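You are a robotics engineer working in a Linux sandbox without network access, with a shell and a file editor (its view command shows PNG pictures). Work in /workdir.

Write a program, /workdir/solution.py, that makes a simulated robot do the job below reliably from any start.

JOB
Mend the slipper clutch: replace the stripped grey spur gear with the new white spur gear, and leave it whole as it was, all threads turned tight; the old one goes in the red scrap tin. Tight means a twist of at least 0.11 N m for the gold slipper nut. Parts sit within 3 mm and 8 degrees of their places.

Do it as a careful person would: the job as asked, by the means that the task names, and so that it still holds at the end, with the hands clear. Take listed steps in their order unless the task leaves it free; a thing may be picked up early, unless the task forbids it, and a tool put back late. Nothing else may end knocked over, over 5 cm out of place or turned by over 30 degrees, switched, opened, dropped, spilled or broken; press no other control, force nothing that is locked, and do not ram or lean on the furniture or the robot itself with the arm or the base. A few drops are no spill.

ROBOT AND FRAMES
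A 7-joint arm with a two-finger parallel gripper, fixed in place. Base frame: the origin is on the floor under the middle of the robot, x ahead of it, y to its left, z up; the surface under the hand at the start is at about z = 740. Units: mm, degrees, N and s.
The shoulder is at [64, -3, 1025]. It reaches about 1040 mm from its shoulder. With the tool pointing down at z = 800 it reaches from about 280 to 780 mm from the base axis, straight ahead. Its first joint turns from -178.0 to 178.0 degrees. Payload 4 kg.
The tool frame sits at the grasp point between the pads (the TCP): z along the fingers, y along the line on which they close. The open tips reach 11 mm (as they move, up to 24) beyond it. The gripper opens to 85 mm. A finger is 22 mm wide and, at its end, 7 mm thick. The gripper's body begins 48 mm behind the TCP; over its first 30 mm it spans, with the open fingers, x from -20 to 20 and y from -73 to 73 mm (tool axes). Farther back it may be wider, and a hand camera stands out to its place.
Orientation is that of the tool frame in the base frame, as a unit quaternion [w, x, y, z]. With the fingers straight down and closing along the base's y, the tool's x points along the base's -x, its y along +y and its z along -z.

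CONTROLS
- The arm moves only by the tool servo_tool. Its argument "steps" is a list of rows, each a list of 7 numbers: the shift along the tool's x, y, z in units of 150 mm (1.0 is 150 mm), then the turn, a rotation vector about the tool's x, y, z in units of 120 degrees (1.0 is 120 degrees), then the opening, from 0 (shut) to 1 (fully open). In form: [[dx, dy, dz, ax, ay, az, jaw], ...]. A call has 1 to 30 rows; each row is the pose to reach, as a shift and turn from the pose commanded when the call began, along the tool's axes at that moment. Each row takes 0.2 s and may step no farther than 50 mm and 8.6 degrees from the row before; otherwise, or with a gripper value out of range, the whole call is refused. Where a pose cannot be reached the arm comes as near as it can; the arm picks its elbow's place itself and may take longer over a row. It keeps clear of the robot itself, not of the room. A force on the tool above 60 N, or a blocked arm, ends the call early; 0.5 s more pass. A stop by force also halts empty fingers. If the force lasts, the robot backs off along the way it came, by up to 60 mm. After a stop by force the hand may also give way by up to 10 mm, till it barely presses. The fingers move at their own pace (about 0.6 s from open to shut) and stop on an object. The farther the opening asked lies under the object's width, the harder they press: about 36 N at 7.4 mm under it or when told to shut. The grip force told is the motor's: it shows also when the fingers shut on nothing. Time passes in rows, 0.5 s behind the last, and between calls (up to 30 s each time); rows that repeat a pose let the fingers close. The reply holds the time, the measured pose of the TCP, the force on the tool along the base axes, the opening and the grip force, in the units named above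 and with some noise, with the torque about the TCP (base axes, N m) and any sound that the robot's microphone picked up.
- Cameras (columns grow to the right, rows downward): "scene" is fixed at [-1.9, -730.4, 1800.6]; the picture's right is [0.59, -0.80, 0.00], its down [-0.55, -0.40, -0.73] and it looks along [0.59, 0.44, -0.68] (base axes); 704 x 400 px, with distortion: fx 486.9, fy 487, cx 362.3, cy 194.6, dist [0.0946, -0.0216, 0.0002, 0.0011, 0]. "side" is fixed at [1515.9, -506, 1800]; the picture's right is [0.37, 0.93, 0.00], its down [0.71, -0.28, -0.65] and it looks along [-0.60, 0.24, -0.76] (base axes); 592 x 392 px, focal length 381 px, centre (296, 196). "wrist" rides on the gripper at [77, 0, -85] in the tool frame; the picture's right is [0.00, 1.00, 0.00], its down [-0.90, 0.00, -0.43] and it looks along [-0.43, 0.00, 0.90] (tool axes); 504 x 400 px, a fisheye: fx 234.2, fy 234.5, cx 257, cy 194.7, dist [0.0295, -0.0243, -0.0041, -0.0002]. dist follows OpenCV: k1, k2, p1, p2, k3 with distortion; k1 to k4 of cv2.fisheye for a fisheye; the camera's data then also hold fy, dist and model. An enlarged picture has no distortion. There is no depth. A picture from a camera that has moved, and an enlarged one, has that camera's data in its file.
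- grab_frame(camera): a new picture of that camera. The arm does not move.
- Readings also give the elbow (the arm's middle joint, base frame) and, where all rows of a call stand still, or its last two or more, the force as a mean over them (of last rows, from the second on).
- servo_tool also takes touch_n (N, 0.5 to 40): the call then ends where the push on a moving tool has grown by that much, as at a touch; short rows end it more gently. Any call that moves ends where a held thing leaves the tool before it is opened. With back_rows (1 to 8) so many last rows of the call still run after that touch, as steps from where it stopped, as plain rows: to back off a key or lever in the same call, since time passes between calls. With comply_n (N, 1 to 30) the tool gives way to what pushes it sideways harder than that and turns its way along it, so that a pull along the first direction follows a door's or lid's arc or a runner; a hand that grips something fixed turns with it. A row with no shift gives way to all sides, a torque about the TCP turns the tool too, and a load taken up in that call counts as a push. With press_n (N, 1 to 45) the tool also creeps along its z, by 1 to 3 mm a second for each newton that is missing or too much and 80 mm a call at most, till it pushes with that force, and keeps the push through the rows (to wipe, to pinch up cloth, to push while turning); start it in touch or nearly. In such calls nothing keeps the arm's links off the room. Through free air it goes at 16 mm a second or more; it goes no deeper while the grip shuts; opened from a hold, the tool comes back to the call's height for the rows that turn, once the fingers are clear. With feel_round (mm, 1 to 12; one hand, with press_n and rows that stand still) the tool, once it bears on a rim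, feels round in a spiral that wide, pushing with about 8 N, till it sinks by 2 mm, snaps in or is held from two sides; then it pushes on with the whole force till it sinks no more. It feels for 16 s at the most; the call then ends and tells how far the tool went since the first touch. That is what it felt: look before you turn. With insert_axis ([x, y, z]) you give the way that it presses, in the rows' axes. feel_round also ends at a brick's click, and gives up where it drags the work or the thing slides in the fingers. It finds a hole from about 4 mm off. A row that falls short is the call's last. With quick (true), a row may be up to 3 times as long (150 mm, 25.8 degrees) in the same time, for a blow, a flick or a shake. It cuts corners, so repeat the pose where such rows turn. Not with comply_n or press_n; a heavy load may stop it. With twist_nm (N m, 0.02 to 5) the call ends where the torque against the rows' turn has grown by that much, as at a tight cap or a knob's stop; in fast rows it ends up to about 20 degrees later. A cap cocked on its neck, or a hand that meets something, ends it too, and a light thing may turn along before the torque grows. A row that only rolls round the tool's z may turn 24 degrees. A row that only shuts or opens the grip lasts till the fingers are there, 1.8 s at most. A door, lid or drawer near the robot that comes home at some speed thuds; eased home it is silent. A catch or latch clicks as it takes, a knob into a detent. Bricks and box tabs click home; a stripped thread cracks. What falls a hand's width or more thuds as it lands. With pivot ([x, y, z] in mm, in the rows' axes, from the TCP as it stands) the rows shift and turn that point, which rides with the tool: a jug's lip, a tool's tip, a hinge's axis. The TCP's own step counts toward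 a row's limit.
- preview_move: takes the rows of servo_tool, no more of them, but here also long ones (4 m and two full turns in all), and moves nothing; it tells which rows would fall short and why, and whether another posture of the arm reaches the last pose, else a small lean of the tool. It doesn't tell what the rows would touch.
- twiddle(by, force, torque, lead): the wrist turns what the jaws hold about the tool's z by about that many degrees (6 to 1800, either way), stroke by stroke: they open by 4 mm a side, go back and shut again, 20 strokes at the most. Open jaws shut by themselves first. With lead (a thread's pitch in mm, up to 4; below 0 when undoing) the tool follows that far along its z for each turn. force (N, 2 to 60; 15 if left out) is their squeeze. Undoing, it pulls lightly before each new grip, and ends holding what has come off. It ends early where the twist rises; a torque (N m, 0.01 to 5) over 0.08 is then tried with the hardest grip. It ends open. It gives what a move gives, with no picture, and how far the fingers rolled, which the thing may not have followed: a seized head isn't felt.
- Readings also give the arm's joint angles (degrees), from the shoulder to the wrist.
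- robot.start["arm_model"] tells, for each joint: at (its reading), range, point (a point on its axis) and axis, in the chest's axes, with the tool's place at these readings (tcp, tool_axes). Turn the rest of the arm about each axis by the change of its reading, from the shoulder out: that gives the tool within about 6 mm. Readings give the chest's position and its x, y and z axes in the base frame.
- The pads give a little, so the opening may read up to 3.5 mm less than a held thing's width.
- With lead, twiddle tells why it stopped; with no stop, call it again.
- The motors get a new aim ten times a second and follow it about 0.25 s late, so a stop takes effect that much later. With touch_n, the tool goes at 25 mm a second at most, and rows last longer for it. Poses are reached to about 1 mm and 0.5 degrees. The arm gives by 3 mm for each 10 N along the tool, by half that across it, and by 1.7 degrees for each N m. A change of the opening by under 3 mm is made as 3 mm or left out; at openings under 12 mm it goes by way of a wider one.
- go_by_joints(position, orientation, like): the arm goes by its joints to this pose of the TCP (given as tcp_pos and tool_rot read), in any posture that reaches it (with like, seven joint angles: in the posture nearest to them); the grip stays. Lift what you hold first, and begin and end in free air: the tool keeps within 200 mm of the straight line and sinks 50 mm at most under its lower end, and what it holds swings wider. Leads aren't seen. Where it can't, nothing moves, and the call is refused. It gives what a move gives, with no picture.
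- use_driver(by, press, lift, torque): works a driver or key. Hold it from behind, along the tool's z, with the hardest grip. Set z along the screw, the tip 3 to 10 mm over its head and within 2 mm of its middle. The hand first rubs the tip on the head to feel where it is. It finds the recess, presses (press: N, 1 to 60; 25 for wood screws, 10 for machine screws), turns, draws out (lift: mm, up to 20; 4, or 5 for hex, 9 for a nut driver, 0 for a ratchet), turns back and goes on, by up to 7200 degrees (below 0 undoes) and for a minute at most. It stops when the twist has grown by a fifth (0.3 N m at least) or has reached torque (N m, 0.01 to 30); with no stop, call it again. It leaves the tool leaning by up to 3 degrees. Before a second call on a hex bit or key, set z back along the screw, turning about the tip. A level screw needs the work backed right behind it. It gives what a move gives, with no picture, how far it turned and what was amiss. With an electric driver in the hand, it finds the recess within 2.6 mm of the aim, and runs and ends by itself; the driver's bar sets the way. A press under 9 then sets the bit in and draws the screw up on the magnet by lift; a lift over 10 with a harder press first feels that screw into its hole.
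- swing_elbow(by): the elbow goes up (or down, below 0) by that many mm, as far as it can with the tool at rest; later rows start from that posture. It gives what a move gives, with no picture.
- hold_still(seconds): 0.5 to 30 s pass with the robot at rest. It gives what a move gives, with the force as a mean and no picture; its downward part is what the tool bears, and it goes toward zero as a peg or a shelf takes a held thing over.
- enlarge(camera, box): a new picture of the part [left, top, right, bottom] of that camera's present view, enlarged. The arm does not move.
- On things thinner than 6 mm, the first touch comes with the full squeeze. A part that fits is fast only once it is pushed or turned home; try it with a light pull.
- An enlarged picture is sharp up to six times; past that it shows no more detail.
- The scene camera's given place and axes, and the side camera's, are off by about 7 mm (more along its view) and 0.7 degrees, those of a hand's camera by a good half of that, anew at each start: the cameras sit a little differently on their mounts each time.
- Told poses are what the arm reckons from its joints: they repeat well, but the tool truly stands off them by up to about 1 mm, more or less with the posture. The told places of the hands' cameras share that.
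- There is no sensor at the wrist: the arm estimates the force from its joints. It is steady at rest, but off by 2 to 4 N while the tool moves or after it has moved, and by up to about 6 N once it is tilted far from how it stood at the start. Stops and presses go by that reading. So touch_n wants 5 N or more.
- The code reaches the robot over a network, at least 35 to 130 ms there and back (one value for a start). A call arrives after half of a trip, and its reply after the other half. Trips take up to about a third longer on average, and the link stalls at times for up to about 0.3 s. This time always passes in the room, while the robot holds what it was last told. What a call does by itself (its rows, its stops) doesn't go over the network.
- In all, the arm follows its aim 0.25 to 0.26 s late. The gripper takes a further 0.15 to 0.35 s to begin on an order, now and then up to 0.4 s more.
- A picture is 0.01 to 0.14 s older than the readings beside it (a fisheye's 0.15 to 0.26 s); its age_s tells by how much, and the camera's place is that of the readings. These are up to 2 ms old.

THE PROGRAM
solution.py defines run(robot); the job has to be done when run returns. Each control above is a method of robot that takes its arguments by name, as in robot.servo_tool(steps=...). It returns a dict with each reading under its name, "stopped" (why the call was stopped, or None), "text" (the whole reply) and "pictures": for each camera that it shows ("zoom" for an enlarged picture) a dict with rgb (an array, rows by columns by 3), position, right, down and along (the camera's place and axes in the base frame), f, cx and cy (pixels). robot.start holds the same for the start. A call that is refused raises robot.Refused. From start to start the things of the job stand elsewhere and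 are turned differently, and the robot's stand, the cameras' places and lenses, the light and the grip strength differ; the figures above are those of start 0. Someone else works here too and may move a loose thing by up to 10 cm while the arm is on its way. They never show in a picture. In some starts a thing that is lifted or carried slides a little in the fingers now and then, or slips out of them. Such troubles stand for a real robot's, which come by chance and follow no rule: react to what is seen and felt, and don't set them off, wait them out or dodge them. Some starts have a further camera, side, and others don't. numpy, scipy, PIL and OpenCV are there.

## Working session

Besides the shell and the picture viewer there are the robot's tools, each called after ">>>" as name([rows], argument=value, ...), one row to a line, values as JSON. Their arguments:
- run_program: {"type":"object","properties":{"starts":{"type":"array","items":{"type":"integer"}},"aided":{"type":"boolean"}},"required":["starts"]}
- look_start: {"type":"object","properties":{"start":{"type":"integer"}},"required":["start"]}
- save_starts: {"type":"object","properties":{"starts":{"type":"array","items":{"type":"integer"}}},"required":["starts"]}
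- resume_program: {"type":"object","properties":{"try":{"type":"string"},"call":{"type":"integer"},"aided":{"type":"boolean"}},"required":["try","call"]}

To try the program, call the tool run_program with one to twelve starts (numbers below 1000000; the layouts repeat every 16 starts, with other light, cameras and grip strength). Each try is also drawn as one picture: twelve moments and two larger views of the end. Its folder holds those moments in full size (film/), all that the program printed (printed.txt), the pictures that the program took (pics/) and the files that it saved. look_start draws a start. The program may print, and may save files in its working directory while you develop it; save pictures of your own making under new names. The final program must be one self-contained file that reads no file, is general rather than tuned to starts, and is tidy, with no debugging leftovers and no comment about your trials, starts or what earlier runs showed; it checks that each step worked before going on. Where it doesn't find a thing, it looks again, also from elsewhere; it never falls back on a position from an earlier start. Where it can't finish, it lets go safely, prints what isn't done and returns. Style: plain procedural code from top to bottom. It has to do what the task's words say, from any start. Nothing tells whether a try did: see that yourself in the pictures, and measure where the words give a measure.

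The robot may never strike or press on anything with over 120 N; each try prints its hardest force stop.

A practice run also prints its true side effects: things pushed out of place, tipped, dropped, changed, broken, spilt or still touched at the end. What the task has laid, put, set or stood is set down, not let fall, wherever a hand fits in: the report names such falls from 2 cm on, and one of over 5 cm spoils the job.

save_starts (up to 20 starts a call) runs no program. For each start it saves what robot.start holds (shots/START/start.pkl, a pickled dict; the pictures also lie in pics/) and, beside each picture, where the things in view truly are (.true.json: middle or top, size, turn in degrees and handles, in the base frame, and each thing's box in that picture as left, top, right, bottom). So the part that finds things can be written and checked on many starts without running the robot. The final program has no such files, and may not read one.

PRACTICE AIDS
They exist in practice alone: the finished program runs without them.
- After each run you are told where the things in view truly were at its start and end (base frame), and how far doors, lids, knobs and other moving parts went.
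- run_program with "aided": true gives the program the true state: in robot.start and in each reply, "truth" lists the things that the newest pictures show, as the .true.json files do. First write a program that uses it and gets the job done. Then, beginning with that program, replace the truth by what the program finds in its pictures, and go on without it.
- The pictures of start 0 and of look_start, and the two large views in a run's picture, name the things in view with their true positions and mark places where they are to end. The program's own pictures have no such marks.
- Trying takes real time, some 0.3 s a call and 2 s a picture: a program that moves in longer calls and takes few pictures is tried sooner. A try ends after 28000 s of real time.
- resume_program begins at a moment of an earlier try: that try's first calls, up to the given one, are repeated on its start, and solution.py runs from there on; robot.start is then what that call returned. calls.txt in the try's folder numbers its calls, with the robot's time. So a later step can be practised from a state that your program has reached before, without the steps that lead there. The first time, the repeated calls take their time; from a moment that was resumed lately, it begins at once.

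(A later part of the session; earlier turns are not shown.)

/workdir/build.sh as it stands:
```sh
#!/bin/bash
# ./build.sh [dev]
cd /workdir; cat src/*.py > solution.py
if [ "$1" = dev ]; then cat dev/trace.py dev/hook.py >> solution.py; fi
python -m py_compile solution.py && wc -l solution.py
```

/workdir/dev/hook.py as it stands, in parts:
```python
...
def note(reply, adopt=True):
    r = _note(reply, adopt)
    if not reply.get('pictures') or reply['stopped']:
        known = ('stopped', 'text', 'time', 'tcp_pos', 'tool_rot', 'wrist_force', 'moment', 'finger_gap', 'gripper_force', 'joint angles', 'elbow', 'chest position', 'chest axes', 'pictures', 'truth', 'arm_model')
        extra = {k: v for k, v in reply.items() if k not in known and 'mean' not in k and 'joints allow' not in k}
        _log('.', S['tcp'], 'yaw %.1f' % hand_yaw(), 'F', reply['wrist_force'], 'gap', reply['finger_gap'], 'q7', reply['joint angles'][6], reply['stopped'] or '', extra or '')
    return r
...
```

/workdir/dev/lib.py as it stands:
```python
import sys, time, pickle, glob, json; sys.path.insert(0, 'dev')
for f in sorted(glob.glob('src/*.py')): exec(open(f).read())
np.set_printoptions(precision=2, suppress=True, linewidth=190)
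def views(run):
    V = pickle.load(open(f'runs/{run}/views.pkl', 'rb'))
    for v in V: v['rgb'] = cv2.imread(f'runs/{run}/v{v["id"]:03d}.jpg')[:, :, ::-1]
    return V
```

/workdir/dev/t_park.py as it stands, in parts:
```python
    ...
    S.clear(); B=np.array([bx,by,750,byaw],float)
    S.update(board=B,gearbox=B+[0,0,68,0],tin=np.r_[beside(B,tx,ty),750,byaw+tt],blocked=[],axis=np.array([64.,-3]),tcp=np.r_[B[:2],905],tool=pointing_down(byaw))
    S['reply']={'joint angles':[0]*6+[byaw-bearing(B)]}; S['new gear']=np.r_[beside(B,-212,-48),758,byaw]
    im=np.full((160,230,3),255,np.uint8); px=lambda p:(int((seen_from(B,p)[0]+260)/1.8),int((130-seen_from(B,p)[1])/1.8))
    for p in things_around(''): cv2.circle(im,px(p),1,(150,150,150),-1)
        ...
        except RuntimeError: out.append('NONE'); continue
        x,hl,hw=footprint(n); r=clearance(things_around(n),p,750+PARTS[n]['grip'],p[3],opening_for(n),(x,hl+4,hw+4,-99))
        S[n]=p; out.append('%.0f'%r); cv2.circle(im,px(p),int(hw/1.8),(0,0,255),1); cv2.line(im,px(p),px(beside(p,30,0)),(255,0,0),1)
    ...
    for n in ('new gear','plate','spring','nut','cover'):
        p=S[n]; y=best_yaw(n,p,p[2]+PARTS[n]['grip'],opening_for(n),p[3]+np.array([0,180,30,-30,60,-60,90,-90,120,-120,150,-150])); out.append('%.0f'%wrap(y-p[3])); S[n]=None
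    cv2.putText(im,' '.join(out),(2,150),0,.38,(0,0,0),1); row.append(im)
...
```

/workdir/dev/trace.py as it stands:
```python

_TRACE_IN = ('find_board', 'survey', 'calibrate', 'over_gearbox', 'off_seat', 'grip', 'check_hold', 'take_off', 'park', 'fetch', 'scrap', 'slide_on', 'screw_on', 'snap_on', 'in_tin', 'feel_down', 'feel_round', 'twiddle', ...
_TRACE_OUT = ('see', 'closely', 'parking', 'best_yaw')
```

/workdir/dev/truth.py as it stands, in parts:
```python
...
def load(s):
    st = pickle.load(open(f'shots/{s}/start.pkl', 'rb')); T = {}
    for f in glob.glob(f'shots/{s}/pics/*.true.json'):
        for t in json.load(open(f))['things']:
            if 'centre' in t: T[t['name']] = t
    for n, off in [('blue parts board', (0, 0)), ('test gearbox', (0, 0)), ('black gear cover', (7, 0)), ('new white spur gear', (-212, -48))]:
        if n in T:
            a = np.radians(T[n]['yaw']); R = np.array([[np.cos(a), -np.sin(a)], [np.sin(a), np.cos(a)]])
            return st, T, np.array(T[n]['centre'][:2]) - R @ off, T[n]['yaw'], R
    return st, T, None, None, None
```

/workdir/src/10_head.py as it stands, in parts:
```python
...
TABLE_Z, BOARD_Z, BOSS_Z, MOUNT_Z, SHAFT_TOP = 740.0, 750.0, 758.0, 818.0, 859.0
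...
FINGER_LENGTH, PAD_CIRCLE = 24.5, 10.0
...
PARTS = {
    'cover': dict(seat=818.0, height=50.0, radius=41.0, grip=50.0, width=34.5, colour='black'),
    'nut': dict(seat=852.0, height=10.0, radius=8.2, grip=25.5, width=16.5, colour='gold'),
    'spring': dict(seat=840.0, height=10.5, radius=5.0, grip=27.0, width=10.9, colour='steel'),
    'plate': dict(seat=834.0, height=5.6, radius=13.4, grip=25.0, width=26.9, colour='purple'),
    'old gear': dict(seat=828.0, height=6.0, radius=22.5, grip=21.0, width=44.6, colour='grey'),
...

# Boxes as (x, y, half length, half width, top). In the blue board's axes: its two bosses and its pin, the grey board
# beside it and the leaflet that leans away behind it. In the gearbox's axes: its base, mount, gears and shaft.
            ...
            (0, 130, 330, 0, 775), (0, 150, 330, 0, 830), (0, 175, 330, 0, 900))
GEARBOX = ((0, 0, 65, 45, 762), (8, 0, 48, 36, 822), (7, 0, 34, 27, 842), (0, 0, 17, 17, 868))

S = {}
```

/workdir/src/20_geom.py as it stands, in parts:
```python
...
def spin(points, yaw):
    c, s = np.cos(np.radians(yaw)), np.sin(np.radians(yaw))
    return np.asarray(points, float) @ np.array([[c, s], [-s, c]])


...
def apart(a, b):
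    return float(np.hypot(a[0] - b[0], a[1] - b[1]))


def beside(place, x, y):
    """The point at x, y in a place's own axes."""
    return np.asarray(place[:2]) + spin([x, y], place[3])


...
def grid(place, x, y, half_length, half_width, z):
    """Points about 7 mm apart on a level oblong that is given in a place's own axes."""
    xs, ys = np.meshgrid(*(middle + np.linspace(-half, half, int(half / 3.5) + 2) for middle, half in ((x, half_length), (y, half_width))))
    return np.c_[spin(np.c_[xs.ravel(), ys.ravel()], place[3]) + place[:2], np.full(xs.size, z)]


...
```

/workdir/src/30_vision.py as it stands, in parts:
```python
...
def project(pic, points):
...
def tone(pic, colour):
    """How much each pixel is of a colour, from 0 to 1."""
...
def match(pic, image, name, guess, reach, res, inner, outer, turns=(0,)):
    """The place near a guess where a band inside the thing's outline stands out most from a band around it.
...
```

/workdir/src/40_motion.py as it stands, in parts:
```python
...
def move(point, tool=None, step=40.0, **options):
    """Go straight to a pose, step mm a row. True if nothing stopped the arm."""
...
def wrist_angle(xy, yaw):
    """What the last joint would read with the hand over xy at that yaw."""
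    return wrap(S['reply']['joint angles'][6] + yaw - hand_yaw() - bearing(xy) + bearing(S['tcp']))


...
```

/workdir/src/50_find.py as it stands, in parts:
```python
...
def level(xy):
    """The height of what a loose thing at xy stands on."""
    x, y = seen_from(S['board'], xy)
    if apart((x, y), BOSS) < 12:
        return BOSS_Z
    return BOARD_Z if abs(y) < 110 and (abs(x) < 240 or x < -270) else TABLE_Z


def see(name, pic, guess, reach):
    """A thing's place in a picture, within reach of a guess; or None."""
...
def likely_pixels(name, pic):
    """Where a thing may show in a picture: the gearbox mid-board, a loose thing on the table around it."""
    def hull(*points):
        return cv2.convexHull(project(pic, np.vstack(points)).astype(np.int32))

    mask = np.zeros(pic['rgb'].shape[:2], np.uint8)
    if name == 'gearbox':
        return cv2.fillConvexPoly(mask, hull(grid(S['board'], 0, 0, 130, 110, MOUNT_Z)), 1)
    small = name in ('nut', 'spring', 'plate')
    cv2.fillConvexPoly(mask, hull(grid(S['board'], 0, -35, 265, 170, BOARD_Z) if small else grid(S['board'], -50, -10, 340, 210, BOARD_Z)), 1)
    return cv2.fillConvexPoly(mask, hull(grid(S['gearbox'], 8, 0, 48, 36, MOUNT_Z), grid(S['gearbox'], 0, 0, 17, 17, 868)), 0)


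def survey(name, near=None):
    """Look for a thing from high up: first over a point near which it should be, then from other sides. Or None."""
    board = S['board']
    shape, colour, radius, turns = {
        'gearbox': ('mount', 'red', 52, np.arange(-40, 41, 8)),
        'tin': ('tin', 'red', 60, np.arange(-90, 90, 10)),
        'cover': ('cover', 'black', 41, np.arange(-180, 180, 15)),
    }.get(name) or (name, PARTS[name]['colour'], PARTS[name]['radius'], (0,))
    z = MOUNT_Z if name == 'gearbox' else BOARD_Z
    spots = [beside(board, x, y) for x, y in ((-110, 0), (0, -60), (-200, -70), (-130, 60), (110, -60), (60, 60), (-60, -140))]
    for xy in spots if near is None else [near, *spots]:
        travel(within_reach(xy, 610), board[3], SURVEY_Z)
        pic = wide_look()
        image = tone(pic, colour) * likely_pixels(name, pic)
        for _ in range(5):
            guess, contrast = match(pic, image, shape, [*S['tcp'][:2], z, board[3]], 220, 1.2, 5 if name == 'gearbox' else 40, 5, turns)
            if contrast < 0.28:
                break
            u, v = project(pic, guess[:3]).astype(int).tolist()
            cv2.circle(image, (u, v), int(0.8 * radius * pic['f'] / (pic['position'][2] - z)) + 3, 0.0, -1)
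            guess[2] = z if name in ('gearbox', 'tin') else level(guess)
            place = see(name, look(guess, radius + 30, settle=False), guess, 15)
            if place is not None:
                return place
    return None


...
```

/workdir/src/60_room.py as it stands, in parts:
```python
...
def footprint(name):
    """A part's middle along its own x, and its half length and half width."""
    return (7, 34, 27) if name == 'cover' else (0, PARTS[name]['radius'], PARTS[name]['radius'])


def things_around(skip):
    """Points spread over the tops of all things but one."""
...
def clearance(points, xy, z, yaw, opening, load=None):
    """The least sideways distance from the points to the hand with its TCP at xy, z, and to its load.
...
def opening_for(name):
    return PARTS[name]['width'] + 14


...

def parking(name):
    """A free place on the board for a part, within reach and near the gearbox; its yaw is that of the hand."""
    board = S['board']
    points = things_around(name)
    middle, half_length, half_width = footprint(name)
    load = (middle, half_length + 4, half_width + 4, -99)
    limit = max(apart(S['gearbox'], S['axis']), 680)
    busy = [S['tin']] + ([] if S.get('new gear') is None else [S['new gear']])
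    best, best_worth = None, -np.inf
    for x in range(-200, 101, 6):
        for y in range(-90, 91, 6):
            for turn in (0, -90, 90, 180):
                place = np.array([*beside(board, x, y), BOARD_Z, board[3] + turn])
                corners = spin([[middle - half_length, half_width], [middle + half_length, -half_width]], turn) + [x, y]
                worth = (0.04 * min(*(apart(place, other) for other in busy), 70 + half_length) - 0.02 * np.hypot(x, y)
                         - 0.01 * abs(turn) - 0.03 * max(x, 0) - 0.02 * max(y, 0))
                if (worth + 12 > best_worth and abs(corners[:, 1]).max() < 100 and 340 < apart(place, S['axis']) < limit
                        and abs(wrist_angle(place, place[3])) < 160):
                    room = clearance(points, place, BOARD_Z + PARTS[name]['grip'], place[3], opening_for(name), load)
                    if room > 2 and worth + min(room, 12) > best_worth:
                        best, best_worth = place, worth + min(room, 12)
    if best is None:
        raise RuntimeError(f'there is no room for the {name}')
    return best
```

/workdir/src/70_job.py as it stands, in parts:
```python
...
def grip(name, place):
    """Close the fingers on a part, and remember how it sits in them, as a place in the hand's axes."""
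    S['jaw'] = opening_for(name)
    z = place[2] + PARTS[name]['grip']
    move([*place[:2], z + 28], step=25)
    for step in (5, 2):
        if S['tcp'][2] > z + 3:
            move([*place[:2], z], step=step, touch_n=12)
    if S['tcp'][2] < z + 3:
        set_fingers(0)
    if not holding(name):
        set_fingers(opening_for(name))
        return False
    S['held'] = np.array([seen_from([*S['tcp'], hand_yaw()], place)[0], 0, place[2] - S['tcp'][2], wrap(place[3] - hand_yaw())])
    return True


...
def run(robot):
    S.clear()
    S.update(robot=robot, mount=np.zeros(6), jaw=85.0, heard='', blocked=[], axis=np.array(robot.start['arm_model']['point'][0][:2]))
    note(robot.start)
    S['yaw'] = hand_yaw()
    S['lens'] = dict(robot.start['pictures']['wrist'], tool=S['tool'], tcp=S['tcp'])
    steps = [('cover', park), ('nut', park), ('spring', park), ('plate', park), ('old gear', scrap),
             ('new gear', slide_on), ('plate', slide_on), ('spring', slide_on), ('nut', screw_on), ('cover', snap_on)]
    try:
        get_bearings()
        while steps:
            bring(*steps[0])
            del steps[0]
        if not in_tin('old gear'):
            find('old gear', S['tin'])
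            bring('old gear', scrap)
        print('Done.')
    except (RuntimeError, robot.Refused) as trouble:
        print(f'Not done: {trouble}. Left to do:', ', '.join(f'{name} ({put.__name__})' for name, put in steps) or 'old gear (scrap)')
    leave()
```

View /workdir/m.png

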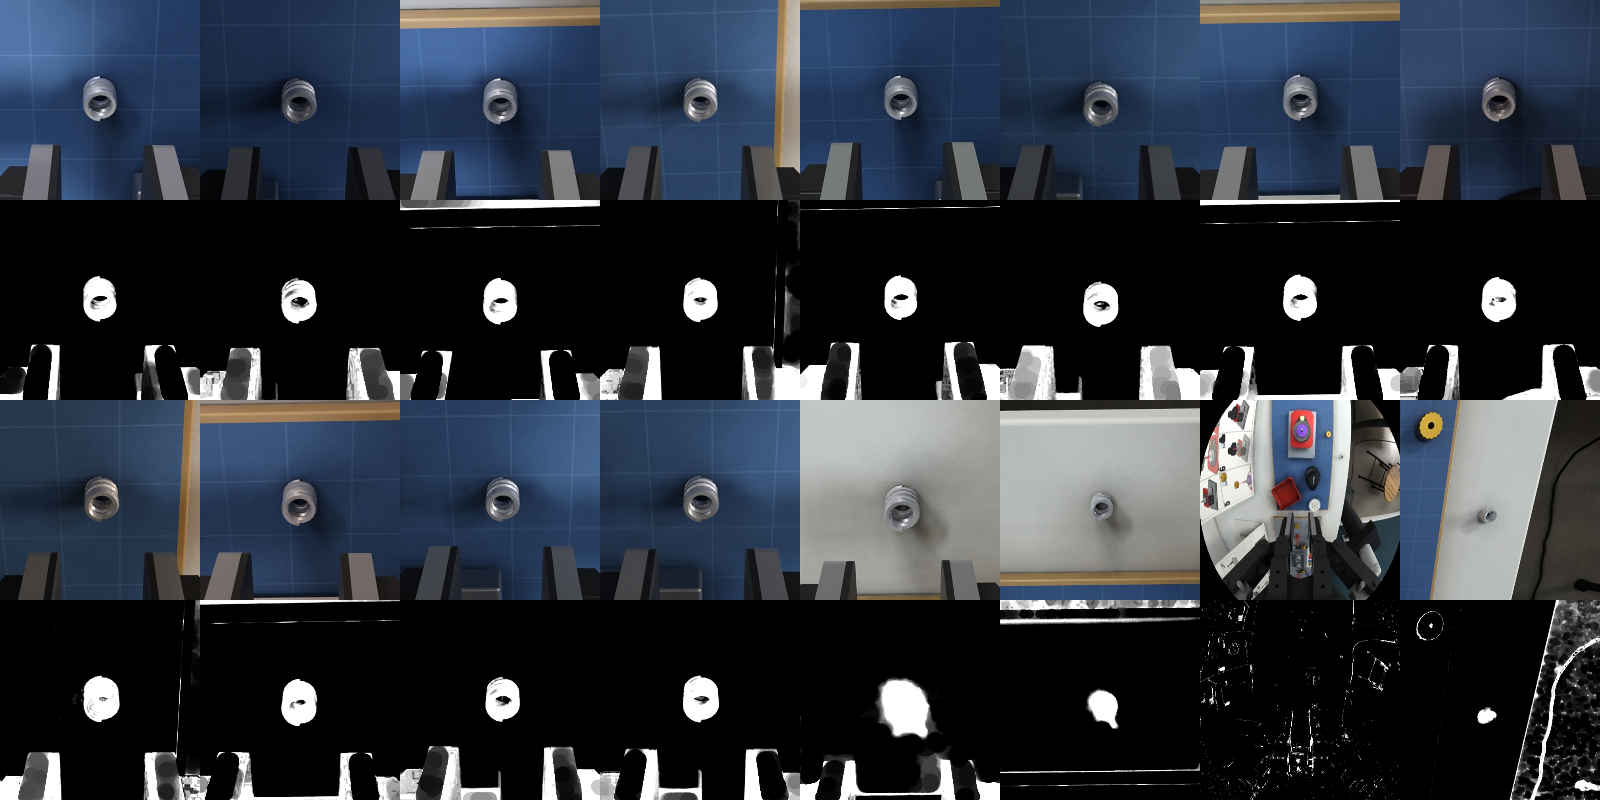

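```bash
cd /workdir && sed -i "s/^        p=S\[n\]; y=best/        if n not in S: continue\n        p=S[n]; y=best/" dev/t_park.py && python dev/t_park.py
```

```text
2.0281076431274414
2.271451473236084
3.6715056896209717
3.447065591812134
3.5108532905578613
```

View /workdir/m.png

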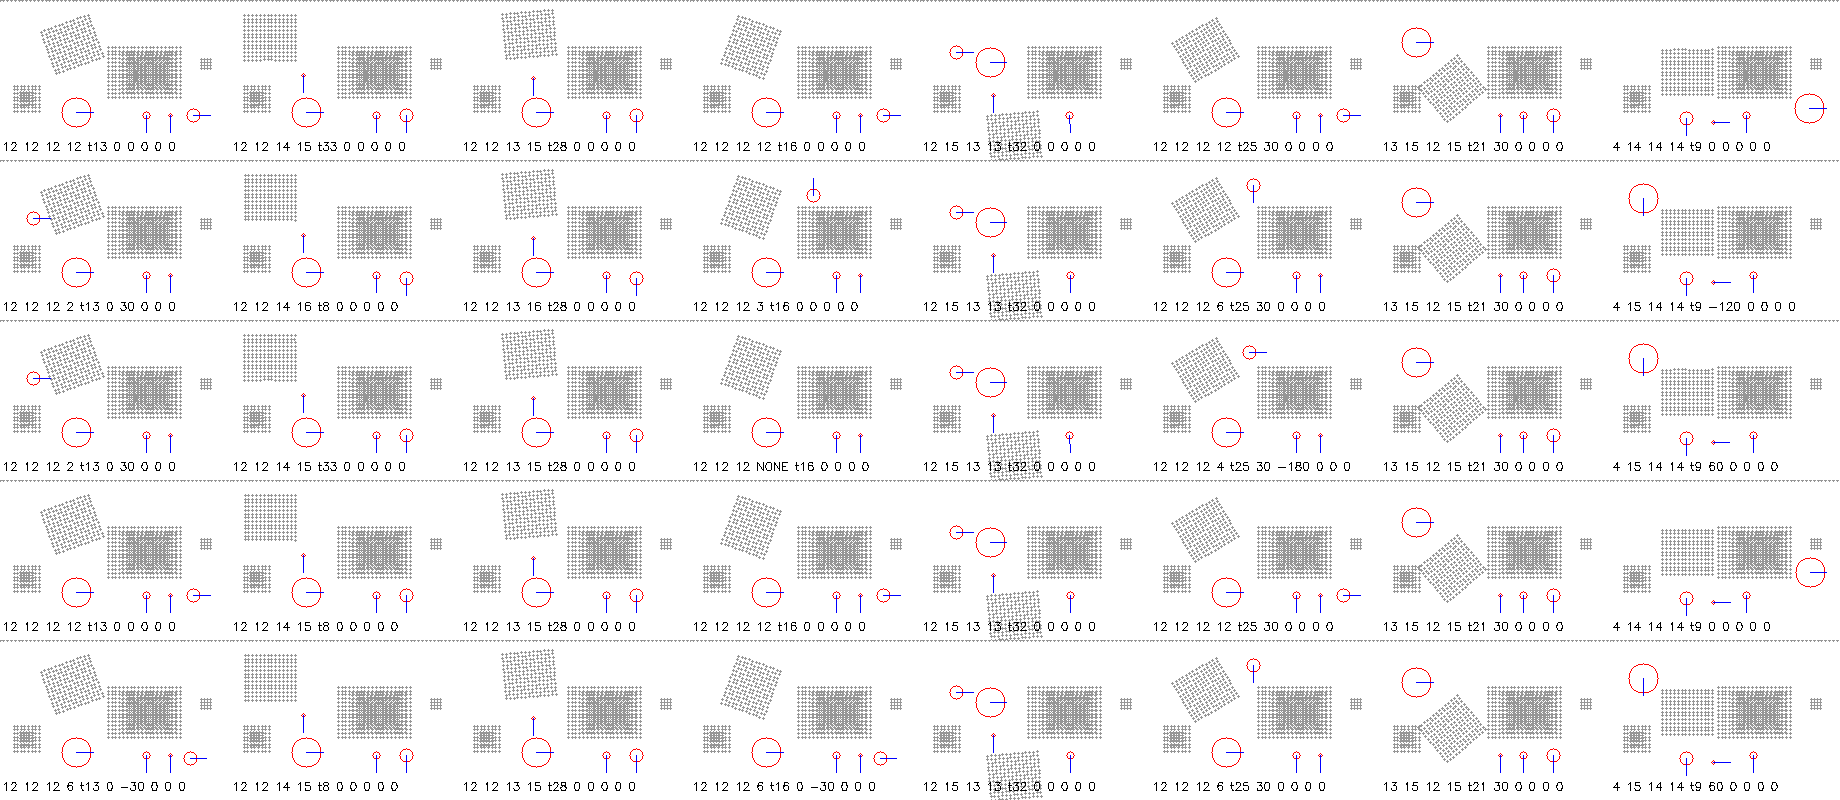

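```bash
cd /workdir && python - <<'EOF'
import pickle
for s in (0,1,5):
    st=pickle.load(open(f'shots/{s}/start.pkl','rb')); print(st['arm_model']['point'][:2], st['chest position'])
s = open('src/10_head.py').read()
a = s.index("# Boxes as"); b = s.index("GEARBOX = ")
s = s[:a] + '''# Boxes as (x, y, half length, half width, top). In the blue board's axes: its long edges, its two bosses and its pin,
# the grey board beside it and the leaflet that leans away behind it. In the gearbox's axes: base, mount, gears and shaft.
BOSS = (-212, -48)
FIXTURES = ((0, -110, 240, 0, 747), (0, 110, 240, 0, 747), (*BOSS, 11, 11, 760), (212, -48, 14, 14, 760), (111, 15, 8, 8, 785),
            (-320, 0, 50, 110, 770), (0, 130, 330, 0, 775), (0, 150, 330, 0, 830), (0, 175, 330, 0, 900))
''' + s[b:]
open('src/10_head.py','w').write(s)
s = open('src/60_room.py').read()
a = s.index("def parking(")
s = s[:a] + '''def parking(name):
    """A free place for a part near the gearbox, on the board or else just before it; its yaw is that of the hand."""
    board = S['board']
    points = things_around(name)
    middle, half_length, half_width = footprint(name)
    load = (middle, half_length + 4, half_width + 4, -99)
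    busy = [S['tin']] + ([] if S.get('new gear') is None else [S['new gear']])
    best, best_worth = None, -np.inf
    for x in range(-200, 101, 6):
        for y in (*range(-90, 91, 6), -142):
            xy = beside(board, x, y)
            liking = (0.04 * min(*(apart(xy, other) for other in busy), 70 + half_length) - 0.02 * np.hypot(x, y)
                      - 0.03 * max(x, 0) - 0.02 * max(y, 0) - (3 if y < -110 else 0))
            for turn in (0, -90, 90, 180):
                place = np.array([*xy, level(xy), board[3] + turn])
                across = spin([[middle - half_length, half_width], [middle + half_length, -half_width]], turn)[:, 1] + y
                if (liking + 12 > best_worth and (abs(across).max() < 100 or abs(across + 142).max() < 20)
                        and 340 < apart(xy, S['axis']) < 735 and abs(wrist_angle(xy, place[3])) < 160):
                    room = clearance(points, xy, place[2] + PARTS[name]['grip'], place[3], opening_for(name), load)
                    worth = liking + min(room, 12) - 0.01 * abs(turn)
                    if room > 2 and worth > best_worth:
                        best, best_worth = place, worth
    if best is None:
        raise RuntimeError(f'there is no room for the {name}')
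    return best


'''
open('src/60_room.py','w').write(s)
s = open('src/70_job.py').read()
s = s.replace("""    z = place[2] + PARTS[name]['grip']
    move([*place[:2], z + 28]""", """    z = max(place[2] + PARTS[name]['grip'], min(place[2], BOARD_Z + 4) + FINGER_LENGTH - 1)
    move([*place[:2], z + 28]""")
open('src/70_job.py','w').write(s)
EOF
sed -i "s/axis=np.array(\[64.,-3\])/axis=np.array([0.,0])/; s/p,750+PARTS/p,p[2]+PARTS/; s/(160,230,3)/(175,230,3)/; s/(2,150)/(2,172)/" dev/t_park.py; python dev/t_park.py
```

```text
[[60.0, 0.0, -128.4], [64.1, -3.5, 0.0]] [-0.1, 0.0, 1024.6]
[[60.0, 0.0, -128.4], [64.4, 3.0, 0.0]] [0.2, -0.1, 1025.1]
[[60.0, 0.0, -128.4], [59.2, -5.3, 0.0]] [0.1, 0.0, 1024.7]
3.6753509044647217
3.4835290908813477
2.7212517261505127
4.377640962600708
3.2357194423675537
```

View /workdir/m.png

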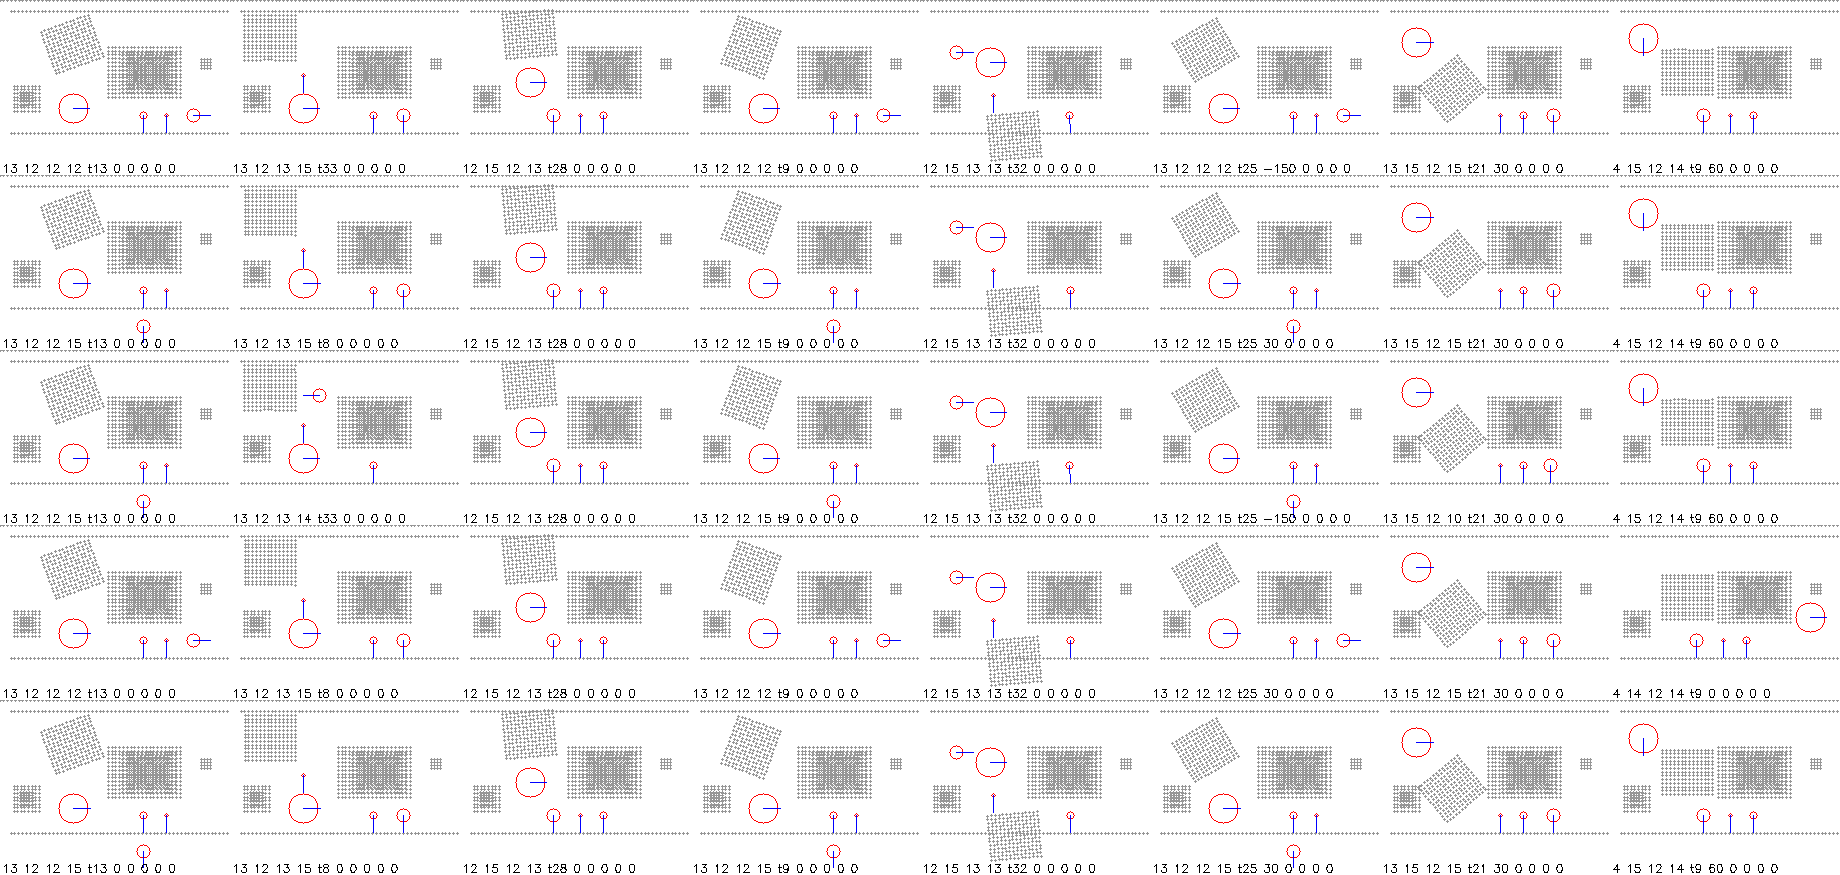

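```bash
cd /workdir && python - <<'EOF'
s = open('src/60_room.py').read()
s = s.replace("< 735 and", "< 685 and").replace("""                      - 0.03 * max(x, 0) - 0.02 * max(y, 0) - (3 if y < -110 else 0))""", """                      - 0.03 * max(x, 0) - 0.02 * max(y, 0) - 0.02 * max(apart(xy, S['axis']) - 620, 0) - (3 if y < -110 else 0))""")
open('src/60_room.py','w').write(s)
EOF
cat > dev/t_regress.py <<'EOF'
exec(open('dev/lib.py').read())
import re, collections
_c=closely; last=[0]
def closely(*a,**k):
    r=_c(*a,**k); last[0]=r[1]; return r
R=collections.defaultdict(list)
for d in sorted(glob.glob(f'runs/{sys.argv[1]}_*')):
    V=views(d[5:])
    for l in open(d+'/log.txt'):
        m=re.search(r'see ([a-z ]+) <pic (\d+)> \[([^\]]*)\] (\d+) -> (?:\[([^\]]*)\]|None)', l)
        if not m or m[1] not in sys.argv[2:]: continue
        r=see(m[1],V[int(m[2])],np.array(m[3].split(),float),int(m[4]))
        if (r is None)!=(m[5] is None): print(d,l.strip(),r,last[0])
        elif r is not None: R[m[1]].append((apart(r,np.array(m[5].split(),float)),last[0]))
for k,v in R.items(): v=np.array(v); print(k,len(v),'max shift',v[:,0].max(),'contrast',v[:,1].min(),np.median(v[:,1]))
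EOF
python dev/t_regress.py 020 tin gearbox; python dev/t_regress.py 021 gearbox | head -3
cat > dev/t_wide.py <<'EOF'
exec(open('dev/lib.py').read())
for run,i in (('020_start103',47),('020_start105',None),('021_start106',55)):
    V=views(run); v=V[i] if i else [v for v in V if v.get('model')=='fisheye'][-1]; T={}
    for w in V[:v['id']+1]: T.update(w['truth'])
    S['board']=np.array([*T['box'][:2],750,T['box'][3]]); S['gearbox']=S['board']+[0,0,68,0]
    for name,shape,col,turns in (('cover','cover','black',np.arange(-180,180,15)),('tin','tin','red',np.arange(-90,90,10)),('nut','nut','gold',(0,)),('spring','spring','steel',(0,)),('plate','plate','purple',(0,)),('old gear','old gear','grey',(0,)),('new gear','new gear','grey',(0,))):
        t=time.time(); g,c=match(v,tone(v,col)*likely_pixels(name,v),shape,[*v['tcp'][:2],750,S['board'][3]],220,1.2,40,5,turns)
        print(run,name,g,round(c,2),T.get(name.split()[0]),round(time.time()-t,1))
EOF
python dev/t_wide.py
```

```text
runs/020_start101 8.2   see gearbox <pic 2> [ 436.96 -280.23  818.    -90.01] 15 -> [ 428.9  -279.92  818.    -90.  ] None 0.4191637337207794
runs/020_start108 14.9   see gearbox <pic 2> [598.22 228.62 818.   -46.17] 15 -> [596.92 227.38 818.   -45.07] None 0.4099462628364563
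gearbox 182 max shift 0.2094638416649853 contrast 0.4180106520652771 0.8155103325843811
tin 23 max shift 0.15842578176687772 contrast 0.8505445718765259 0.9371674060821533
runs/021_start101 8.4   see gearbox <pic 2> [ 430.66 -272.18  818.    -91.08] 15 -> [ 428.95 -272.14  818.    -90.26] None 0.4147613048553467
runs/021_start101 33.1   see gearbox <pic 11> [ 434.89 -266.65  818.    -88.47] 15 -> [ 432.44 -275.81  818.    -89.82] None 0.40553760528564453
runs/021_start101 38.8     see gearbox <pic 14> [ 432.44 -275.81  818.    -89.82] 25 -> [ 442.89 -276.31  818.    -90.18] None 0.5231992602348328
020_start103 cover [ 559.63   87.06  750.   -138.2 ] 0.72 (551.0, 83.0, 775.0, -137.0, 0) 0.1
020_start103 tin [625.74 155.3  750.   -41.42] 0.6 (623.0, 156.0, 759.0, 139.0, 0) 0.1
020_start103 nut [715.9  -83.35 750.   -45.  ] 0.41 (714.0, -81.0, 755.0, 119.0, 0) 0.0
020_start103 spring [ 676.29 -111.42  750.    -45.  ] 0.72 (675.0, -109.0, 756.0, -47.0, 0) 0.0
020_start103 plate [665.69 -78.75 750.   -45.  ] 0.8 (664.0, -78.0, 753.0, -138.0, 0) 0.0
020_start103 old gear [625.06 156.37 750.   -45.  ] 0.73 (623.0, 156.0, 757.0, -131.0, 0) 0.0
020_start103 new gear [625.06 156.37 750.   -45.  ] 0.73 (669.0, 14.0, 831.0, -45.0, 0) 0.0
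020_start105 cover [ 326.77 -324.56  750.    -85.68] 0.74 (324.0, -329.0, 775.0, -90.0, 0) 0.1
020_start105 tin [ 431.64 -308.73  750.    -20.35] 0.65 (429.0, -309.0, 759.0, -21.0, 0) 0.1
020_start105 nut [ 337.   -250.59  750.    -90.  ] 0.41 (318.0, -561.0, 755.0, 90.0, 0) 0.0
020_start105 spring [ 313.84 -215.64  750.    -90.  ] 0.6 (383.0, -461.0, 846.0, -90.0, 0) 0.0
020_start105 plate [ 483.11 -311.25  750.    -90.  ] 0.13 (383.0, -462.0, 837.0, -90.0, 0) 0.0
020_start105 old gear [ 430.93 -307.88  750.    -90.  ] 0.57 (429.0, -309.0, 757.0, -146.0, 0) 0.0
020_start105 new gear [ 430.93 -307.88  750.    -90.  ] 0.57 (383.0, -462.0, 831.0, -90.0, 0) 0.0
021_start106 cover [630.62   3.55 750.   118.  ] 0.62 (626.0, 8.0, 775.0, 135.0, 0) 0.1
021_start106 tin [ 662.26  111.56  750.   -107.22] 0.86 (660.0, 112.0, 759.0, 73.0, 0) 0.1
021_start106 nut [ 678.81 -120.23  750.    -47.  ] 0.49 (678.0, -119.0, 755.0, -150.0, 0) 0.0
021_start106 spring [586.86 155.84 750.   -47.  ] 0.65 (594.0, -117.0, 746.0, -136.0, 0) 0.0
021_start106 plate [615.35  85.73 750.   -47.  ] 0.11 (739.0, -52.0, 837.0, -47.0, 0) 0.0
021_start106 old gear [553.52  60.77 750.   -47.  ] 0.53 (739.0, -52.0, 831.0, -47.0, 0) 0.0
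021_start106 new gear [553.52  60.77 750.   -47.  ] 0.53 (555.0, 60.0, 761.0, -45.0, 0) 0.0
```

```bash
cd /workdir && python - <<'EOF'
s = open('src/50_find.py').read()
s = s.replace('''    return cv2.fillConvexPoly(mask, hull(grid(S['gearbox'], 8''', '''    mask[int(project(pic, S['tcp'] + S['tool'] @ [11, 0, 22])[1]):] = 0
    return cv2.fillConvexPoly(mask, hull(grid(S['gearbox'], 8''')
s = s.replace('''a loose thing on the table around it."""''', '''a loose thing around it, clear of the fingers."""''')
s = s.replace('''    for xy in spots if near is None else [near, *spots]:''', '''    for xy, reach in ([] if near is None else [(near, 115)]) + [(spot, 200) for spot in spots]:''')
s = s.replace('''[*S['tcp'][:2], z, board[3]], 220, 1.2''', '''[*xy[:2], z, board[3]], reach, 1.2''')
open('src/50_find.py','w').write(s)
EOF
cat > sm.sh <<'EOF'
#!/bin/bash
# short log of a run
grep -v ' \. \|closely\|<- survey\|<- over_g\|over_gearbox\| check_hold [a-z ]*$\| off_seat [a-z ]*$\|best_yaw\|<- .* None\| feel_down \[\|twiddle by\|see gearbox.*\] $\| grip [a-z ]* \[' runs/$1/log.txt | sed -E 's/<pic ([0-9]+)> \[[^]]*\]/p\1/; s/ +/ /g; s/\.0([,)])/\1/g' | grep -v 'PIC.*{}' | cut -c1-${2:-170}
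EOF
cat > dev/events.py <<'EOF'
# one line per run: everything out of the ordinary
import re, sys, glob
for d in sorted(glob.glob(f'runs/{sys.argv[1]}_*')):
    ev=[]; L=open(d+'/log.txt').read().split('\n'); started=False; cur=''; seat=[]
    for l in L:
        t=l[:6].strip(); b=re.sub(r' +',' ',l[6:]).strip()
        m=re.match(r'(take_off|fetch|park|scrap|slide_on|screw_on|snap_on) (.*)',b)
        if m: started=True; cur=m[1]+' '+m[2]
        if re.match(r'<- (take_off|fetch|park|scrap|slide_on|screw_on|snap_on|grip|check_hold|in_tin|over_gearbox|feel_round) False',b): ev.append(f'{t} {cur}: {b[3:30].split(" held")[0]}')
        if b.startswith('survey') and started: ev.append(f'{t} {b[:16]}')
        if b.startswith('feel_round') and 'nut' not in cur: ev.append(f'{t} {cur} feel_round')
        if b.startswith('see') and b.endswith('None'): ev.append(f'{t} {b.split(" [")[0]} None')
        if 'thud' in b: ev.append(f'{t} thud')
        if 'out of reach' in b: ev.append(f'{t} short')
        m=re.search(r'stopped in row \d+: (.{25})',b)
        if m and not m[1].startswith(('the force on the tool cha','it sank and')): ev.append(f'{t} {m[1]}')
        m=re.match(r'<- off_seat (\S+)',b)
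        if m: seat.append(m[1])
    print(d[5:], 'seats', ' '.join(seat), '|', '; '.join(ev)[:900])
EOF
./build.sh dev
```

```text
1022 solution.py
```

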